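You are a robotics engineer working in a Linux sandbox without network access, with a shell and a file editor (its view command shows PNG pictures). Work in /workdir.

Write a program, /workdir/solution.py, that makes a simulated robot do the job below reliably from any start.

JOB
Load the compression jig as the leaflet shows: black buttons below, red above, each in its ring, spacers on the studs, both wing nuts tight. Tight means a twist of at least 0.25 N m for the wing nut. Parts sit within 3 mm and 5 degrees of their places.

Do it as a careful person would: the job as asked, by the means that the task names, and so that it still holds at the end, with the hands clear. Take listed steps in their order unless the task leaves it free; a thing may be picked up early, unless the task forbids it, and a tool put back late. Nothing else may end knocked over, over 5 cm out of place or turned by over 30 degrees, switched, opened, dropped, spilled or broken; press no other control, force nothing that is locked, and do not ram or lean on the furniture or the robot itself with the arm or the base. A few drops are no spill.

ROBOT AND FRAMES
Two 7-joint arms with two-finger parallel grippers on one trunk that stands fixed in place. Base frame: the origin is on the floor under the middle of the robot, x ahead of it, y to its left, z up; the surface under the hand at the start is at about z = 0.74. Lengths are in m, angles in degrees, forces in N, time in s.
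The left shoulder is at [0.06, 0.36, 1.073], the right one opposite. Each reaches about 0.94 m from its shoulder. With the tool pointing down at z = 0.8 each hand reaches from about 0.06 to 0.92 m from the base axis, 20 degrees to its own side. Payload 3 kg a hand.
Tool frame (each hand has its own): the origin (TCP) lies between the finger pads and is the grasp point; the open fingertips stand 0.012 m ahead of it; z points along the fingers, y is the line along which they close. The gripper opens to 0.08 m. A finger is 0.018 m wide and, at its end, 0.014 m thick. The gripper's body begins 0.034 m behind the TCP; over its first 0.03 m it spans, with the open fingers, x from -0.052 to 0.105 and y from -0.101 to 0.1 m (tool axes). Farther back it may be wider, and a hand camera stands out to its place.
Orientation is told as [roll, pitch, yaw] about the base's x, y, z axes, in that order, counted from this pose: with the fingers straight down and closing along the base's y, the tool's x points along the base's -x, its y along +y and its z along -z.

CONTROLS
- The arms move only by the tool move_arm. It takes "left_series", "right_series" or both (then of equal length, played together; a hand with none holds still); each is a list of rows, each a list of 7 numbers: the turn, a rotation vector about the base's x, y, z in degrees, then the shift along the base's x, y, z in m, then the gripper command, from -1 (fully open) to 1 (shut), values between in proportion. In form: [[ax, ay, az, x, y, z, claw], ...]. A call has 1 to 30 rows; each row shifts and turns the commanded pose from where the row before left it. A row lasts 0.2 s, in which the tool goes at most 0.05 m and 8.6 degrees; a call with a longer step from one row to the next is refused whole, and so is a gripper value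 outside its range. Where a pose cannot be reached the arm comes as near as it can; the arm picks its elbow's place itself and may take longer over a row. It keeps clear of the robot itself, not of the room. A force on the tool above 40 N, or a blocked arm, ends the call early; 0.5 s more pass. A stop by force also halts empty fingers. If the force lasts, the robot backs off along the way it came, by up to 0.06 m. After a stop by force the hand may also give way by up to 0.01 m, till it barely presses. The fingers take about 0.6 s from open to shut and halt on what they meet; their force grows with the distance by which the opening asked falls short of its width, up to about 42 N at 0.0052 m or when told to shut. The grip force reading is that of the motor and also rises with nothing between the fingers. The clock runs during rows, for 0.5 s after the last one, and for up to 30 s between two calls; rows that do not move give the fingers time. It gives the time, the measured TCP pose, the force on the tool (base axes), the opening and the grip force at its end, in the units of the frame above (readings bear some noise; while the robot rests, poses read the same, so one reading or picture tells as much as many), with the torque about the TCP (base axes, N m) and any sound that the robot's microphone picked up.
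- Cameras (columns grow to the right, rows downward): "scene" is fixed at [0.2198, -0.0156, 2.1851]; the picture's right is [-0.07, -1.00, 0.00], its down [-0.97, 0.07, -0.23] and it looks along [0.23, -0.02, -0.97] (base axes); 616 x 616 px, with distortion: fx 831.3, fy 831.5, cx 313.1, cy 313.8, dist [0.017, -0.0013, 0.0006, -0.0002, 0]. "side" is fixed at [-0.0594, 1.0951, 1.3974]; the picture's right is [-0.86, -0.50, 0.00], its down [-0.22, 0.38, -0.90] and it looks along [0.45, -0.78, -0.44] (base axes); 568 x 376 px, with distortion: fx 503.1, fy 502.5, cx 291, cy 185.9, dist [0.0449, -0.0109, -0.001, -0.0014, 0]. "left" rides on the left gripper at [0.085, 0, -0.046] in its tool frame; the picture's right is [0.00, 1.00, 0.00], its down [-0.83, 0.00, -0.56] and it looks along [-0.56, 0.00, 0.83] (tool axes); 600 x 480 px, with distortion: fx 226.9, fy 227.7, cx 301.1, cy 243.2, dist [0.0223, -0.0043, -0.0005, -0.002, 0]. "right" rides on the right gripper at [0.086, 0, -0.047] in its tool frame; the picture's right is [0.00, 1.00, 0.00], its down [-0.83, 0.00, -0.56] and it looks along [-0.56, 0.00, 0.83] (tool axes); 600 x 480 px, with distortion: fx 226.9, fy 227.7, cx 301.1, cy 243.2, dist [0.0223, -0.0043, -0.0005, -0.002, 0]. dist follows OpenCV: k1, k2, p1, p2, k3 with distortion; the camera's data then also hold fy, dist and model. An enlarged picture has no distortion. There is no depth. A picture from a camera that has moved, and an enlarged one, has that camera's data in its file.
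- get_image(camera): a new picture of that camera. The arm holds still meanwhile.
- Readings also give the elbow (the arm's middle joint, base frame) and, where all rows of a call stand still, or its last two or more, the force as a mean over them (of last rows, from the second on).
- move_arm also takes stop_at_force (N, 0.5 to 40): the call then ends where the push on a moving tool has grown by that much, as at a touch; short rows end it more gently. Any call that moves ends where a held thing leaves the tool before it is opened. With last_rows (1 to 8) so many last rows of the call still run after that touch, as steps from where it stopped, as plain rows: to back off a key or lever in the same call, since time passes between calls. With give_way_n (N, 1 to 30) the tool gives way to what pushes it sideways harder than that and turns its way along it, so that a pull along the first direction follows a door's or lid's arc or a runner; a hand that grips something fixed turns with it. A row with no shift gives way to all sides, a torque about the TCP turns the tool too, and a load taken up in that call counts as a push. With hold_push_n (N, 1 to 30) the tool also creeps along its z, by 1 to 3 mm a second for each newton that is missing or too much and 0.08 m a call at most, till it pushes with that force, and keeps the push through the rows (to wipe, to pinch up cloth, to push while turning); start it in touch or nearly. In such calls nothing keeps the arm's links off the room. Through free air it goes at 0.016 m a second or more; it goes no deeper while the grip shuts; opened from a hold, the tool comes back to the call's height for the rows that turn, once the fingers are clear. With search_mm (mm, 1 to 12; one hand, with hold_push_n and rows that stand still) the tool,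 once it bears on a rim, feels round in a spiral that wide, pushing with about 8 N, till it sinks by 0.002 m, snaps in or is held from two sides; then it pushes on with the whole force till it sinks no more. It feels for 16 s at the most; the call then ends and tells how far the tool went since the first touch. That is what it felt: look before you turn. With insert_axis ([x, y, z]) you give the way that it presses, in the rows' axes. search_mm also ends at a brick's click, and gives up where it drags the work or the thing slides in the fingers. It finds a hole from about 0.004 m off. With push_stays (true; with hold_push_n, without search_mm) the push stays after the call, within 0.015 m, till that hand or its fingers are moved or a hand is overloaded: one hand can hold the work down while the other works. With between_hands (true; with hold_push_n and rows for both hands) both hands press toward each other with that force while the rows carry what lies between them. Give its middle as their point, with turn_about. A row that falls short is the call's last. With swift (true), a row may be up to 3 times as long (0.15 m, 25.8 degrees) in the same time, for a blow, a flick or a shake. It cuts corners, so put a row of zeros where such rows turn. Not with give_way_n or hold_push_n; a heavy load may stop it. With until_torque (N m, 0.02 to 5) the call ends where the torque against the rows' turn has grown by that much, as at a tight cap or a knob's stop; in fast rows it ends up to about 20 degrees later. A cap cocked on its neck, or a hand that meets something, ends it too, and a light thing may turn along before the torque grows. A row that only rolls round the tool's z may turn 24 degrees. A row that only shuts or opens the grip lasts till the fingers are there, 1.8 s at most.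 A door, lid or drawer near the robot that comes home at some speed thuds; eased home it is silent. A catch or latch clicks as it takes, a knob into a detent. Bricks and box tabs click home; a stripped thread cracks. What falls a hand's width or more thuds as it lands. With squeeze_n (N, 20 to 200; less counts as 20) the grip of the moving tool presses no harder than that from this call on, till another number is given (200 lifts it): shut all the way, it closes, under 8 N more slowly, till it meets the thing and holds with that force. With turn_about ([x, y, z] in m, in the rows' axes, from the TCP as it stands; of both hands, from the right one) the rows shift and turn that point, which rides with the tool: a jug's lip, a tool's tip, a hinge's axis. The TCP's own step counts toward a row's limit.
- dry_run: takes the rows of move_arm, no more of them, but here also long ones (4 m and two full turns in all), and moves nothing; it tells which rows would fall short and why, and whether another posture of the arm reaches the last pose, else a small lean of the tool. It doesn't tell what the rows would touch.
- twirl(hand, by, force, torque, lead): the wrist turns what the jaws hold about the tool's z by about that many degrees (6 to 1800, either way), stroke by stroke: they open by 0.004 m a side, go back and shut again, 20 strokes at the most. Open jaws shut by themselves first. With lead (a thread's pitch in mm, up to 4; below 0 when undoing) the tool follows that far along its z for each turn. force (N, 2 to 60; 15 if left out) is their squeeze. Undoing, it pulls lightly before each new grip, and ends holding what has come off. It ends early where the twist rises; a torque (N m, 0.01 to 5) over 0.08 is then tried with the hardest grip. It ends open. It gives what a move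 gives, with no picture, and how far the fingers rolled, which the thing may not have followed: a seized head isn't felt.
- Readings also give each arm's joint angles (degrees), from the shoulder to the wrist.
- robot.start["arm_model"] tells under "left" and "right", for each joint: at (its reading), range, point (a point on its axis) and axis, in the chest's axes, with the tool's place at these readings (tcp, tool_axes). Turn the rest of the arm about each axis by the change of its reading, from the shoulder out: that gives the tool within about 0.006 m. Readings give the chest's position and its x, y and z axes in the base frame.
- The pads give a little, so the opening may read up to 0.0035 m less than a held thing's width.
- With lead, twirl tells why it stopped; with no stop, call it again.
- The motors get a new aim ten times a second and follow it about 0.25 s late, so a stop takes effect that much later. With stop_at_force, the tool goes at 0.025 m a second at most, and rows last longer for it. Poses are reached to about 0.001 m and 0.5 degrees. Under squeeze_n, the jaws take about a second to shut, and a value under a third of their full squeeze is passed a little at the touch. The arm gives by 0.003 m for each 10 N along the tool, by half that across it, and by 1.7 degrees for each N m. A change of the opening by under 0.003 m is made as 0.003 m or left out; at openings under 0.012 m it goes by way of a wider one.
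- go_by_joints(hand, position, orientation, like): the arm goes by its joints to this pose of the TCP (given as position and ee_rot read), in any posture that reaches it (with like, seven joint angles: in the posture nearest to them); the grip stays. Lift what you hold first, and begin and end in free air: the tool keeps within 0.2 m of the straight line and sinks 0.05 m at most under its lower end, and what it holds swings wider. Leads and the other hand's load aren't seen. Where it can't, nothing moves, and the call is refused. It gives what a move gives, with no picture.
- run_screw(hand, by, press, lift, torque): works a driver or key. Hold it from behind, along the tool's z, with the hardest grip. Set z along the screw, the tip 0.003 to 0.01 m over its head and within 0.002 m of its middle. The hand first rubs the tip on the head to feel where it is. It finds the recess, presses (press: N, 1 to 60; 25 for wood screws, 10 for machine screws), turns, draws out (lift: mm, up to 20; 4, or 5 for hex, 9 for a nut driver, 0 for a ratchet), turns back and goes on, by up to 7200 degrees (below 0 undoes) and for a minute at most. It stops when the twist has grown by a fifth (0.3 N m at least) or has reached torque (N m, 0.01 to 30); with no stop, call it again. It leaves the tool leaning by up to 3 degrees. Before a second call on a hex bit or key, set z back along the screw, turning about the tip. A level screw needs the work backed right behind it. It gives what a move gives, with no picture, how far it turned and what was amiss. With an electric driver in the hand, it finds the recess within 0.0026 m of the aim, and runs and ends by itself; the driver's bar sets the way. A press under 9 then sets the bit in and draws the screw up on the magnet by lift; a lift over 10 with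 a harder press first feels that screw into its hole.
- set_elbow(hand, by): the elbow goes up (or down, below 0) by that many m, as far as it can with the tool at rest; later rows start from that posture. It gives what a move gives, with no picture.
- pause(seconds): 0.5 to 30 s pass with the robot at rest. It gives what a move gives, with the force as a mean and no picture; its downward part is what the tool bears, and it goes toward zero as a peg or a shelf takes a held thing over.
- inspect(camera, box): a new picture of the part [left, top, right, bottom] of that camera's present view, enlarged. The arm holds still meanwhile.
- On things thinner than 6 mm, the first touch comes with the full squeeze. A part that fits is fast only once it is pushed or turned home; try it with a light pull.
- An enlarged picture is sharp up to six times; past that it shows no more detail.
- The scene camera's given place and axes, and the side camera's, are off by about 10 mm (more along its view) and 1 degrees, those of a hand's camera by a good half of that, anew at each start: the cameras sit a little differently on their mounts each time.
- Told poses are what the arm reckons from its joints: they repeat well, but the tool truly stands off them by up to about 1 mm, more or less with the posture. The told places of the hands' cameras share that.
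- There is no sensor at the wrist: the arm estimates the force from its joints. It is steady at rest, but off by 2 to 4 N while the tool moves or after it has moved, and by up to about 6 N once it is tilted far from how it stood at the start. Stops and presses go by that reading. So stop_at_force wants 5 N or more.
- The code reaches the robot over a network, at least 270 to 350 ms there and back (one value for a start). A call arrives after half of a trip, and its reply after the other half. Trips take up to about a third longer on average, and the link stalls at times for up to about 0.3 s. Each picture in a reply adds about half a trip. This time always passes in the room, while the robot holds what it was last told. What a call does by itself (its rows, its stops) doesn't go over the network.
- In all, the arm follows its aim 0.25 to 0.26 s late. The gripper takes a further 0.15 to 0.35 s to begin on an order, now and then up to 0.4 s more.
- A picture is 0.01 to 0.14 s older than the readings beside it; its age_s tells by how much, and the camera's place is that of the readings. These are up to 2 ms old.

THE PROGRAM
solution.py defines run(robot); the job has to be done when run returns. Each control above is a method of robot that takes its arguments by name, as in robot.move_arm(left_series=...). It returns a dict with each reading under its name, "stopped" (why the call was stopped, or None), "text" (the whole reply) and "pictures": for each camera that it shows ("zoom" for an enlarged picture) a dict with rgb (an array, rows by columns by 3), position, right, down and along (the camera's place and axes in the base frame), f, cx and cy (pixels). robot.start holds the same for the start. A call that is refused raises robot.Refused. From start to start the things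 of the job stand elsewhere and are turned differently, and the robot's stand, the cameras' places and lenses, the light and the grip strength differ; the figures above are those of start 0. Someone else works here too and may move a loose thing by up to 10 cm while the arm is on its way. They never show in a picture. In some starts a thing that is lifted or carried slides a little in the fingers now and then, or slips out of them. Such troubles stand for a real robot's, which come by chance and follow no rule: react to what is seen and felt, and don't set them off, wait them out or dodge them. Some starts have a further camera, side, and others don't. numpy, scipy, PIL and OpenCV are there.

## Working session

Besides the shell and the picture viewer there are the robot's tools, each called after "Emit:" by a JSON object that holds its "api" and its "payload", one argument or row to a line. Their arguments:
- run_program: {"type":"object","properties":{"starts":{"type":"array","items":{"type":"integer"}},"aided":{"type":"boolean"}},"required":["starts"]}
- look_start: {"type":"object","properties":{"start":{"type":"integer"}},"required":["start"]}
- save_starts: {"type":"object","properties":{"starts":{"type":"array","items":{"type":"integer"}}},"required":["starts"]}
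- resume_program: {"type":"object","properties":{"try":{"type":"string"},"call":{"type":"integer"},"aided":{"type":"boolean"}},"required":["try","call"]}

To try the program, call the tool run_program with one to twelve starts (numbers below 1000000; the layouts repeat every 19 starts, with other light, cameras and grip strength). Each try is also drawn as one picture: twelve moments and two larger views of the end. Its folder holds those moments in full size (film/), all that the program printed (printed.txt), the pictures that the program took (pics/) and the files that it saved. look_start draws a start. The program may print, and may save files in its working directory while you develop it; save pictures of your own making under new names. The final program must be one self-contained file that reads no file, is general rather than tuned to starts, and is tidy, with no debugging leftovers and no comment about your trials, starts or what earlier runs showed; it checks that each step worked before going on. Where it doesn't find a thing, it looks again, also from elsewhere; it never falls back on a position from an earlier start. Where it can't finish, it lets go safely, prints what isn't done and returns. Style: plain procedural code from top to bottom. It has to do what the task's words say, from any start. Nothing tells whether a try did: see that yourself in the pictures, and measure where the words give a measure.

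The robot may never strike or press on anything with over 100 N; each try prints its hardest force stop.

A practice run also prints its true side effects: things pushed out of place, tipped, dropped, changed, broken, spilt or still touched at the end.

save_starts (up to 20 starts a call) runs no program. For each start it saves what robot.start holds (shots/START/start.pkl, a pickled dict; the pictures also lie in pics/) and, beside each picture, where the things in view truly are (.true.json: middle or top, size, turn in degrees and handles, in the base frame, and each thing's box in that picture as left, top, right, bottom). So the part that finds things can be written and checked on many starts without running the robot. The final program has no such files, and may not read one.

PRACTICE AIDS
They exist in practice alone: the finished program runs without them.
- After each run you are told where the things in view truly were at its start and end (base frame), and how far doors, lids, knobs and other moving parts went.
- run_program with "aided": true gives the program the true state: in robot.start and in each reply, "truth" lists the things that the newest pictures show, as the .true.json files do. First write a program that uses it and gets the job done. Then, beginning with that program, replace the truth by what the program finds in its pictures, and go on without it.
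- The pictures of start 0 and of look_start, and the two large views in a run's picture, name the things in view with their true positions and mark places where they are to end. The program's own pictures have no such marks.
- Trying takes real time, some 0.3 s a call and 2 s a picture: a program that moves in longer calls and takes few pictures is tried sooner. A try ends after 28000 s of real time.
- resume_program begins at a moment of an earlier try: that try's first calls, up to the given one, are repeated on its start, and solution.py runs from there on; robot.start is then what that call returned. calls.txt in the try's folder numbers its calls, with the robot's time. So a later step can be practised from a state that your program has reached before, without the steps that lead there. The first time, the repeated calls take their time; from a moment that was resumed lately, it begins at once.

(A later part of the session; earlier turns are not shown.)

```bash
cd /workdir && wc -l src/* dev/* 2>/dev/null | tail -40 && ls runs | tail -20
```

```text
      37 dev/e6.py
      33 dev/e7.py
       4 dev/ed.py
      49 dev/env.py
      16 dev/exp1.py
      17 dev/g1.py
      14 dev/helix.py
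   19626 dev/left_all.png
      16 dev/lib.py
      26 dev/mkresume.py
      12 dev/mont.py
      10 dev/mont2.py
      13 dev/mounts.pkl
      12 dev/nutlog.py
      12 dev/nuttruth.py
      11 dev/overview.py
     322 dev/overview.txt
      49 dev/probe.py
      16 dev/resume.py
   18833 dev/right_all.png
      41 dev/s1.py
   13531 dev/scene_0.png
   13855 dev/scene_12.png
    2411 dev/scene_18.png
   12736 dev/scene_6.png
      10 dev/sheet.py
      14 dev/t1.py
      44 dev/t2.py
      17 dev/t3.py
      15 dev/t4.py
      16 dev/t5.py
       5 dev/t6.py
      16 dev/trace.py
    4910 dev/v.png
   17821 dev/v1.png
    7321 dev/v2.png
     441 dev/views1.pkl
      40 dev/vis.py
      21 dev/x1.py
  114148 total
013_start1
013_start13
013_start2
013_start5
013_start6
013_start7
014_start1
014_start3
015_start3
016_start1
016_start3
017_start0
018_start0
019_start1
020_start1
021_start0
021_start1
021_start3
022_start1
023_start1
```

```bash
cd /workdir && cat src/a_head.py src/b_arm.py src/c_shapes.py
```

```text
"""Loads the compression jig in the leaflet's order: spacers, black buttons, middle plate,
spacers, red buttons, top plate, wing nuts.

Lengths are in m and angles in degrees. Things are found with the hand cameras: first as
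blobs on a map of the bench, then exactly, by fitting their shapes' edges to close pictures.
"""
from functools import reduce
from itertools import product
from types import SimpleNamespace

import cv2
import numpy as np
from scipy.optimize import least_squares
from scipy.spatial import ConvexHull
from scipy.spatial.transform import Rotation

BENCH = 0.74
TRAVEL_Z = BENCH + 0.115
UP = np.array([0.0, 0.0, 1.0])
HANDS = ("right", "left")
SIDE = {"right": -1, "left": 1}
FINGERS_DOWN = np.diag([-1.0, 1.0, -1.0])


# ---------------------------------------------------------------- moving the arms
# A stance is the tool's x, y, z, roll, tilt and yaw. A positive tilt raises the hand's camera.

def turn(degrees):
    return Rotation.from_rotvec(np.radians(degrees)).as_matrix()


def wrap(angle, period=360.0):
    return (angle + period / 2) % period - period / 2


def heading(vector):
    return np.degrees(np.arctan2(vector[1], vector[0]))


def towards(angle):
    return np.array([np.cos(np.radians(angle)), np.sin(np.radians(angle)), 0.0])


def apart(a, b):
    """The level distance between two places."""
    return np.hypot(a[0] - b[0], a[1] - b[1])


def order(s, name, **arguments):
    reply = getattr(s.robot, name)(**arguments)
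    if "left_position" in reply:
        s.now = reply
    return reply


def reading(s, hand):
    return np.r_[s.now[hand + "_position"], s.now[hand + "_ee_rot"]]


def tool_pose(stance):
    return stance[:3], Rotation.from_euler("xyz", stance[3:], degrees=True).as_matrix() @ FINGERS_DOWN


def stance_for(pose):
    return np.r_[pose[0], Rotation.from_matrix(pose[1] @ FINGERS_DOWN).as_euler("xyz", degrees=True)]


def at_height(stance, z):
    return np.r_[stance[:2], z, stance[3:]]


def easy_yaw(s, hand, place):
    """The yaw at which the last joint stands in the middle of its range."""
    return heading(place[:3] - s.shoulder[hand]) - 45 * SIDE[hand]


def wrist_turn(s, hand, stance):
    return wrap(stance[5] - easy_yaw(s, hand, stance))


def spare_reach(s, hand, stance):
    """How far the arm is from being fully stretched or folded; below 0 where it cannot get there."""
    finger = tool_pose(stance)[1][:, 2]
    to_wrist = stance[:3] - 0.207 * finger - s.shoulder[hand]
    along = to_wrist @ finger
    span = np.hypot(along, np.linalg.norm(to_wrist - along * finger) - 0.088)
    return min(0.714 - span, span - 0.24)


def reachable(s, hand, stance):
    return abs(wrist_turn(s, hand, stance)) <= 140 and spare_reach(s, hand, stance) >= 0


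def within_reach(s, hand, stance):
    """The stance, shifted toward the middle of the arm's reach as far as it needs."""
    stance = np.array(stance, float)
    while spare_reach(s, hand, stance) < 0 and abs(apart(stance, s.shoulder[hand]) - 0.55) > 0.01:
        outward = towards(heading(stance[:3] - s.shoulder[hand]))
        stance[:3] += 0.004 * outward * np.sign(0.55 - apart(stance, s.shoulder[hand]))
    return stance


def between(s, hand, a, b, step):
    """The stances from a to b, a row apart, with the wrist turning the way its range allows."""
    change = b - a
    change[5] = wrap(easy_yaw(s, hand, b) - easy_yaw(s, hand, a)) + wrist_turn(s, hand, b) - wrist_turn(s, hand, a)
    count = int(max(np.linalg.norm(change[:3]) / step, np.abs(change[3:]).sum() / 8)) + 1
    return [a + change * k / count for k in range(1, count + 1)]


def stepped(pose, row):
    return pose[0] + row[3:], turn(row[:3]) @ pose[1]


def play(s, hand, rows, **options):
    """Plays rows of turn and shift at the hand's present opening; tells why it stopped, if it did.
    The readings are noisier than the arm, so the stance follows the rows and only large differences count in full."""
    claw = 1 - s.opening[hand] / 0.04
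    for first in range(0, len(rows), 30):
        series = rows[first:first + 30]
        reply = order(s, "move_arm", **{hand + "_series": [[*map(float, row), claw] for row in series]}, **options)
        aim = stance_for(reduce(stepped, series, tool_pose(s.stance[hand])))
        off = reading(s, hand) - aim
        off[3:] = wrap(off[3:])
        limit = np.array([0.001] * 3 + [0.7] * 3)
        s.stance[hand] = aim + off * np.where(np.abs(off) > limit, 1, 0.2)
        if reply["stopped"] or (np.abs(off) > 5 * limit).any():
            return reply["stopped"] or "the arm fell short"
    return None


def move(s, hand, stances, step=0.045, **options):
    """Goes through the stances in straight legs; tells why it stopped, if it did."""
    last, rows = s.stance[hand], []
    pose = tool_pose(last)
    for target in stances:
        for last in between(s, hand, last, target, step):
            twist = Rotation.from_matrix(tool_pose(last)[1] @ pose[1].T).as_rotvec(degrees=True)
            rows.append(np.r_[twist.round(1), (last[:3] - pose[0]).round(4)])
            pose = stepped(pose, rows[-1])
    return play(s, hand, rows + [np.zeros(6)], **options)


def travel(s, hand, target, step=0.04):
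    """Rises, crosses over everything on the bench and comes down to the target."""
    here = s.stance[hand]
    start, end = (at_height(stance, max(stance[2], TRAVEL_Z)) for stance in (here, target))
    crossing = [within_reach(s, hand, stance) for stance in between(s, hand, start, end, step)]
    return move(s, hand, [start] * int(here[2] < TRAVEL_Z - 0.002) + crossing + [target] * int(target[2] < TRAVEL_Z))


def set_jaws(s, hand, opening):
    """Opens or shuts the jaws and tells the opening that they came to."""
    s.opening[hand] = opening
    play(s, hand, [np.zeros(6)] * 2)
    return s.now[hand + "_width"]


def park(s, hand):
    place = np.array([0.45, 0.6 * SIDE[hand], 1.05])
    if np.linalg.norm(s.stance[hand][:3] - place) > 0.02:
        travel(s, hand, np.r_[place, 0, 0, easy_yaw(s, hand, place)])


def make_way(s, hand):
    """Parks the other arm."""
    park(s, HANDS[hand == HANDS[0]])


# ---------------------------------------------------------------- shapes
# A shape has edges (rows of point, direction and a flag for painted lines), rods (upright
# cylinders, whose outline depends on the viewpoint), solids (convex sets of planes) and a skin
# of points. A pose is the middle of a thing's underside and the matrix of its axes.

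def straight(a, b, spacing=0.003):
    count = int(np.linalg.norm(b - a) / spacing) + 1
    points = a + np.outer((np.arange(count) + 0.5) / count, b - a)
    return np.c_[points, np.tile((b - a) / np.linalg.norm(b - a), (count, 1)), np.zeros(count)]


def circle(x, z, radius, painted=False):
    angle = np.linspace(0, 2 * np.pi, 6 + int(radius / 0.0004), endpoint=False)
    cos, sin, one = np.cos(angle), np.sin(angle), np.ones(len(angle))
    return np.c_[x + radius * cos, radius * sin, z * one, -sin, cos, 0 * one, painted * one]


def marks(*edges):
    return SimpleNamespace(edges=list(edges), rods=[], solids=[], skin=[])


def convex(points):
    return np.unique(ConvexHull(points).equations.round(7), axis=0)


def cylinder(x, radius, low, high, bevel=0.0002):
    rims = [circle(x, low + bevel, radius - bevel), circle(x, high - bevel, radius - bevel)]
    skin = [circle(x, z, radius)[::2] for z in np.linspace(low, high, 2 + int((high - low) / 0.008))]
    return SimpleNamespace(edges=rims, rods=[(x, radius, low, high)], solids=[convex(np.vstack([rim[::2, :3] for rim in rims]))], skin=skin)


def prism(near, far):
    near, far = np.array(near), np.array(far)
    edges = [straight(a, b) for a, b in [*zip(near, np.roll(near, 1, 0)), *zip(far, np.roll(far, 1, 0)), *zip(near, far)]]
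    return SimpleNamespace(edges=edges, rods=[], solids=[convex(np.vstack([near, far]))], skin=edges)


def slab(length, width, low, high, bevel):
    corners = ((1, 1), (1, -1), (-1, -1), (-1, 1))
    block = prism([(x * length / 2, y * width / 2, low) for x, y in corners],
                  [(x * (length / 2 - bevel), y * (width / 2 - bevel), high) for x, y in corners])
    block.skin = block.skin + [straight(np.array([-length / 2, y, high]), np.array([length / 2, y, high]), 0.008)
                               for y in np.arange(0.006 - width / 2, width / 2, 0.012)]
    return block


def joined(*pieces):
    return SimpleNamespace(edges=np.vstack([e for p in pieces for e in p.edges]), rods=[r for p in pieces for r in p.rods],
                           solids=[c for p in pieces for c in p.solids], skin=np.vstack([k for p in pieces for k in p.skin])[:, :3])


def rings(z):
    return marks(*[circle(x, z, RING_RADIUS, painted=True) for x in RINGS])


def wing(side):
    corners = ((0.007, 0.002), (0.012, 0.0045), (0.021, 0.0145), (0.020, 0.021), (0.0115, 0.021), (0.007, 0.0115))
    return prism(*[[(side * x, y, z) for x, z in corners] for y in (-0.0018, 0.0018)])


STUDS = (-0.0665, 0.0665)
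RINGS = (0.0, -0.035, 0.035)
RING_RADIUS, BASE_TOP, STUD_TOP, REST_TOP = 0.01582, 0.018, 0.073, 0.014
HEIGHT = {"spacer": 0.0094, "black": 0.0125, "red": 0.0125, "middle": 0.008, "top": 0.008, "nut": 0.021}
WIDTH = {"spacer": 0.022, "black": 0.029, "red": 0.029, "middle": 0.048, "top": 0.048, "nut": 0.018}
PLATES, BUTTONS = ("middle", "top"), ("black", "red")
PLATE = [slab(0.166, 0.048, 0, 0.008, 0.0004), marks(*[circle(x, 0.008, 0.0048) for x in STUDS])]
SHAPES = {
    "jig": joined(slab(0.1796, 0.0696, 0.002, BASE_TOP, 0.0005), rings(BASE_TOP),
                  *[cylinder(x, 0.0039, BASE_TOP, 0.071) for x in STUDS], marks(*[circle(x, STUD_TOP, 0.003) for x in STUDS])),
    "spacer": joined(cylinder(0, 0.011, 0, 0.0094), marks(circle(0, 0.0094, 0.005), circle(0, 0, 0.005))),
    "black": joined(cylinder(0, 0.0145, 0, 0.0125)),
    "red": joined(cylinder(0, 0.0145, 0, 0.0125)),
    "middle": joined(*PLATE, rings(0.008)),
    "top": joined(*PLATE),
    "nut": joined(cylinder(0, 0.009, 0, 0.0115), wing(1), wing(-1), marks(circle(0, 0.0115, 0.0042), circle(0, 0, 0.0042))),
}


def upright(x, y, z, yaw=0.0):
    return np.array([x, y, z]), turn([0, 0, yaw])


def spot(pose, local):
    return pose[0] + np.asarray(local) @ pose[1].T


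def chained(outer, inner):
    return spot(outer, inner[0]), outer[1] @ inner[1]


def inverse(pose):
    return -pose[0] @ pose[1], pose[1].T


def nudged(pose, change):
    """The pose shifted and turned along its own axes."""
    return spot(pose, change[:3]), pose[1] @ turn(change[3:])


def lean(pose):
    return np.degrees(np.arccos(np.clip(pose[1][2, 2], -1, 1)))


def placed_solids(solids, pose):
    return [np.c_[c[:, :3] @ pose[1].T, c[:, 3] - c[:, :3] @ pose[1].T @ pose[0]] for c in solids]


def hand_boxes(opening):
    """The palm, camera, wrist and fingers as boxes (lowest and highest corner) in the tool's frame."""
    half = opening / 2
    boxes = [((-0.021, -0.102, -0.065), (0.021, 0.102, -0.034)), ((-0.032, -0.102, -0.105), (0.032, 0.102, -0.055)),
             ((-0.053, -0.04, -0.1), (-0.02, 0.04, -0.044)), ((0.02, -0.014, -0.1), (0.108, 0.014, -0.0485)),
             ((-0.055, -0.055, -0.25), (0.055, 0.055, -0.1))]
    for reach, thick, low, high in ((0.009, 0.014, -0.007, 0.012), (0.011, 0.027, -0.034, -0.007)):
        boxes += [((-reach, half, low), (reach, half + thick, high)), ((-reach, -half - thick, low), (reach, -half, high))]
    return np.array(boxes)


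def box_solid(low, high):
    return np.c_[np.vstack([np.eye(3), -np.eye(3)]), np.r_[-high, low]]


def unhidden(points, eye, solids):
    """Which points have a free line of sight to the eye."""
    free = np.ones(len(points), bool)
    for planes in solids:
        outside = points @ planes[:, :3].T + planes[:, 3] + 0.0003
        rate = (eye - points) @ planes[:, :3].T + 1e-12
        crossing = -outside / rate
        enter = np.where(rate < 0, crossing, 0).max(1, initial=0)
        leave = np.where(rate > 0, crossing, 1).min(1, initial=1)
        free &= enter >= leave
    return free
```

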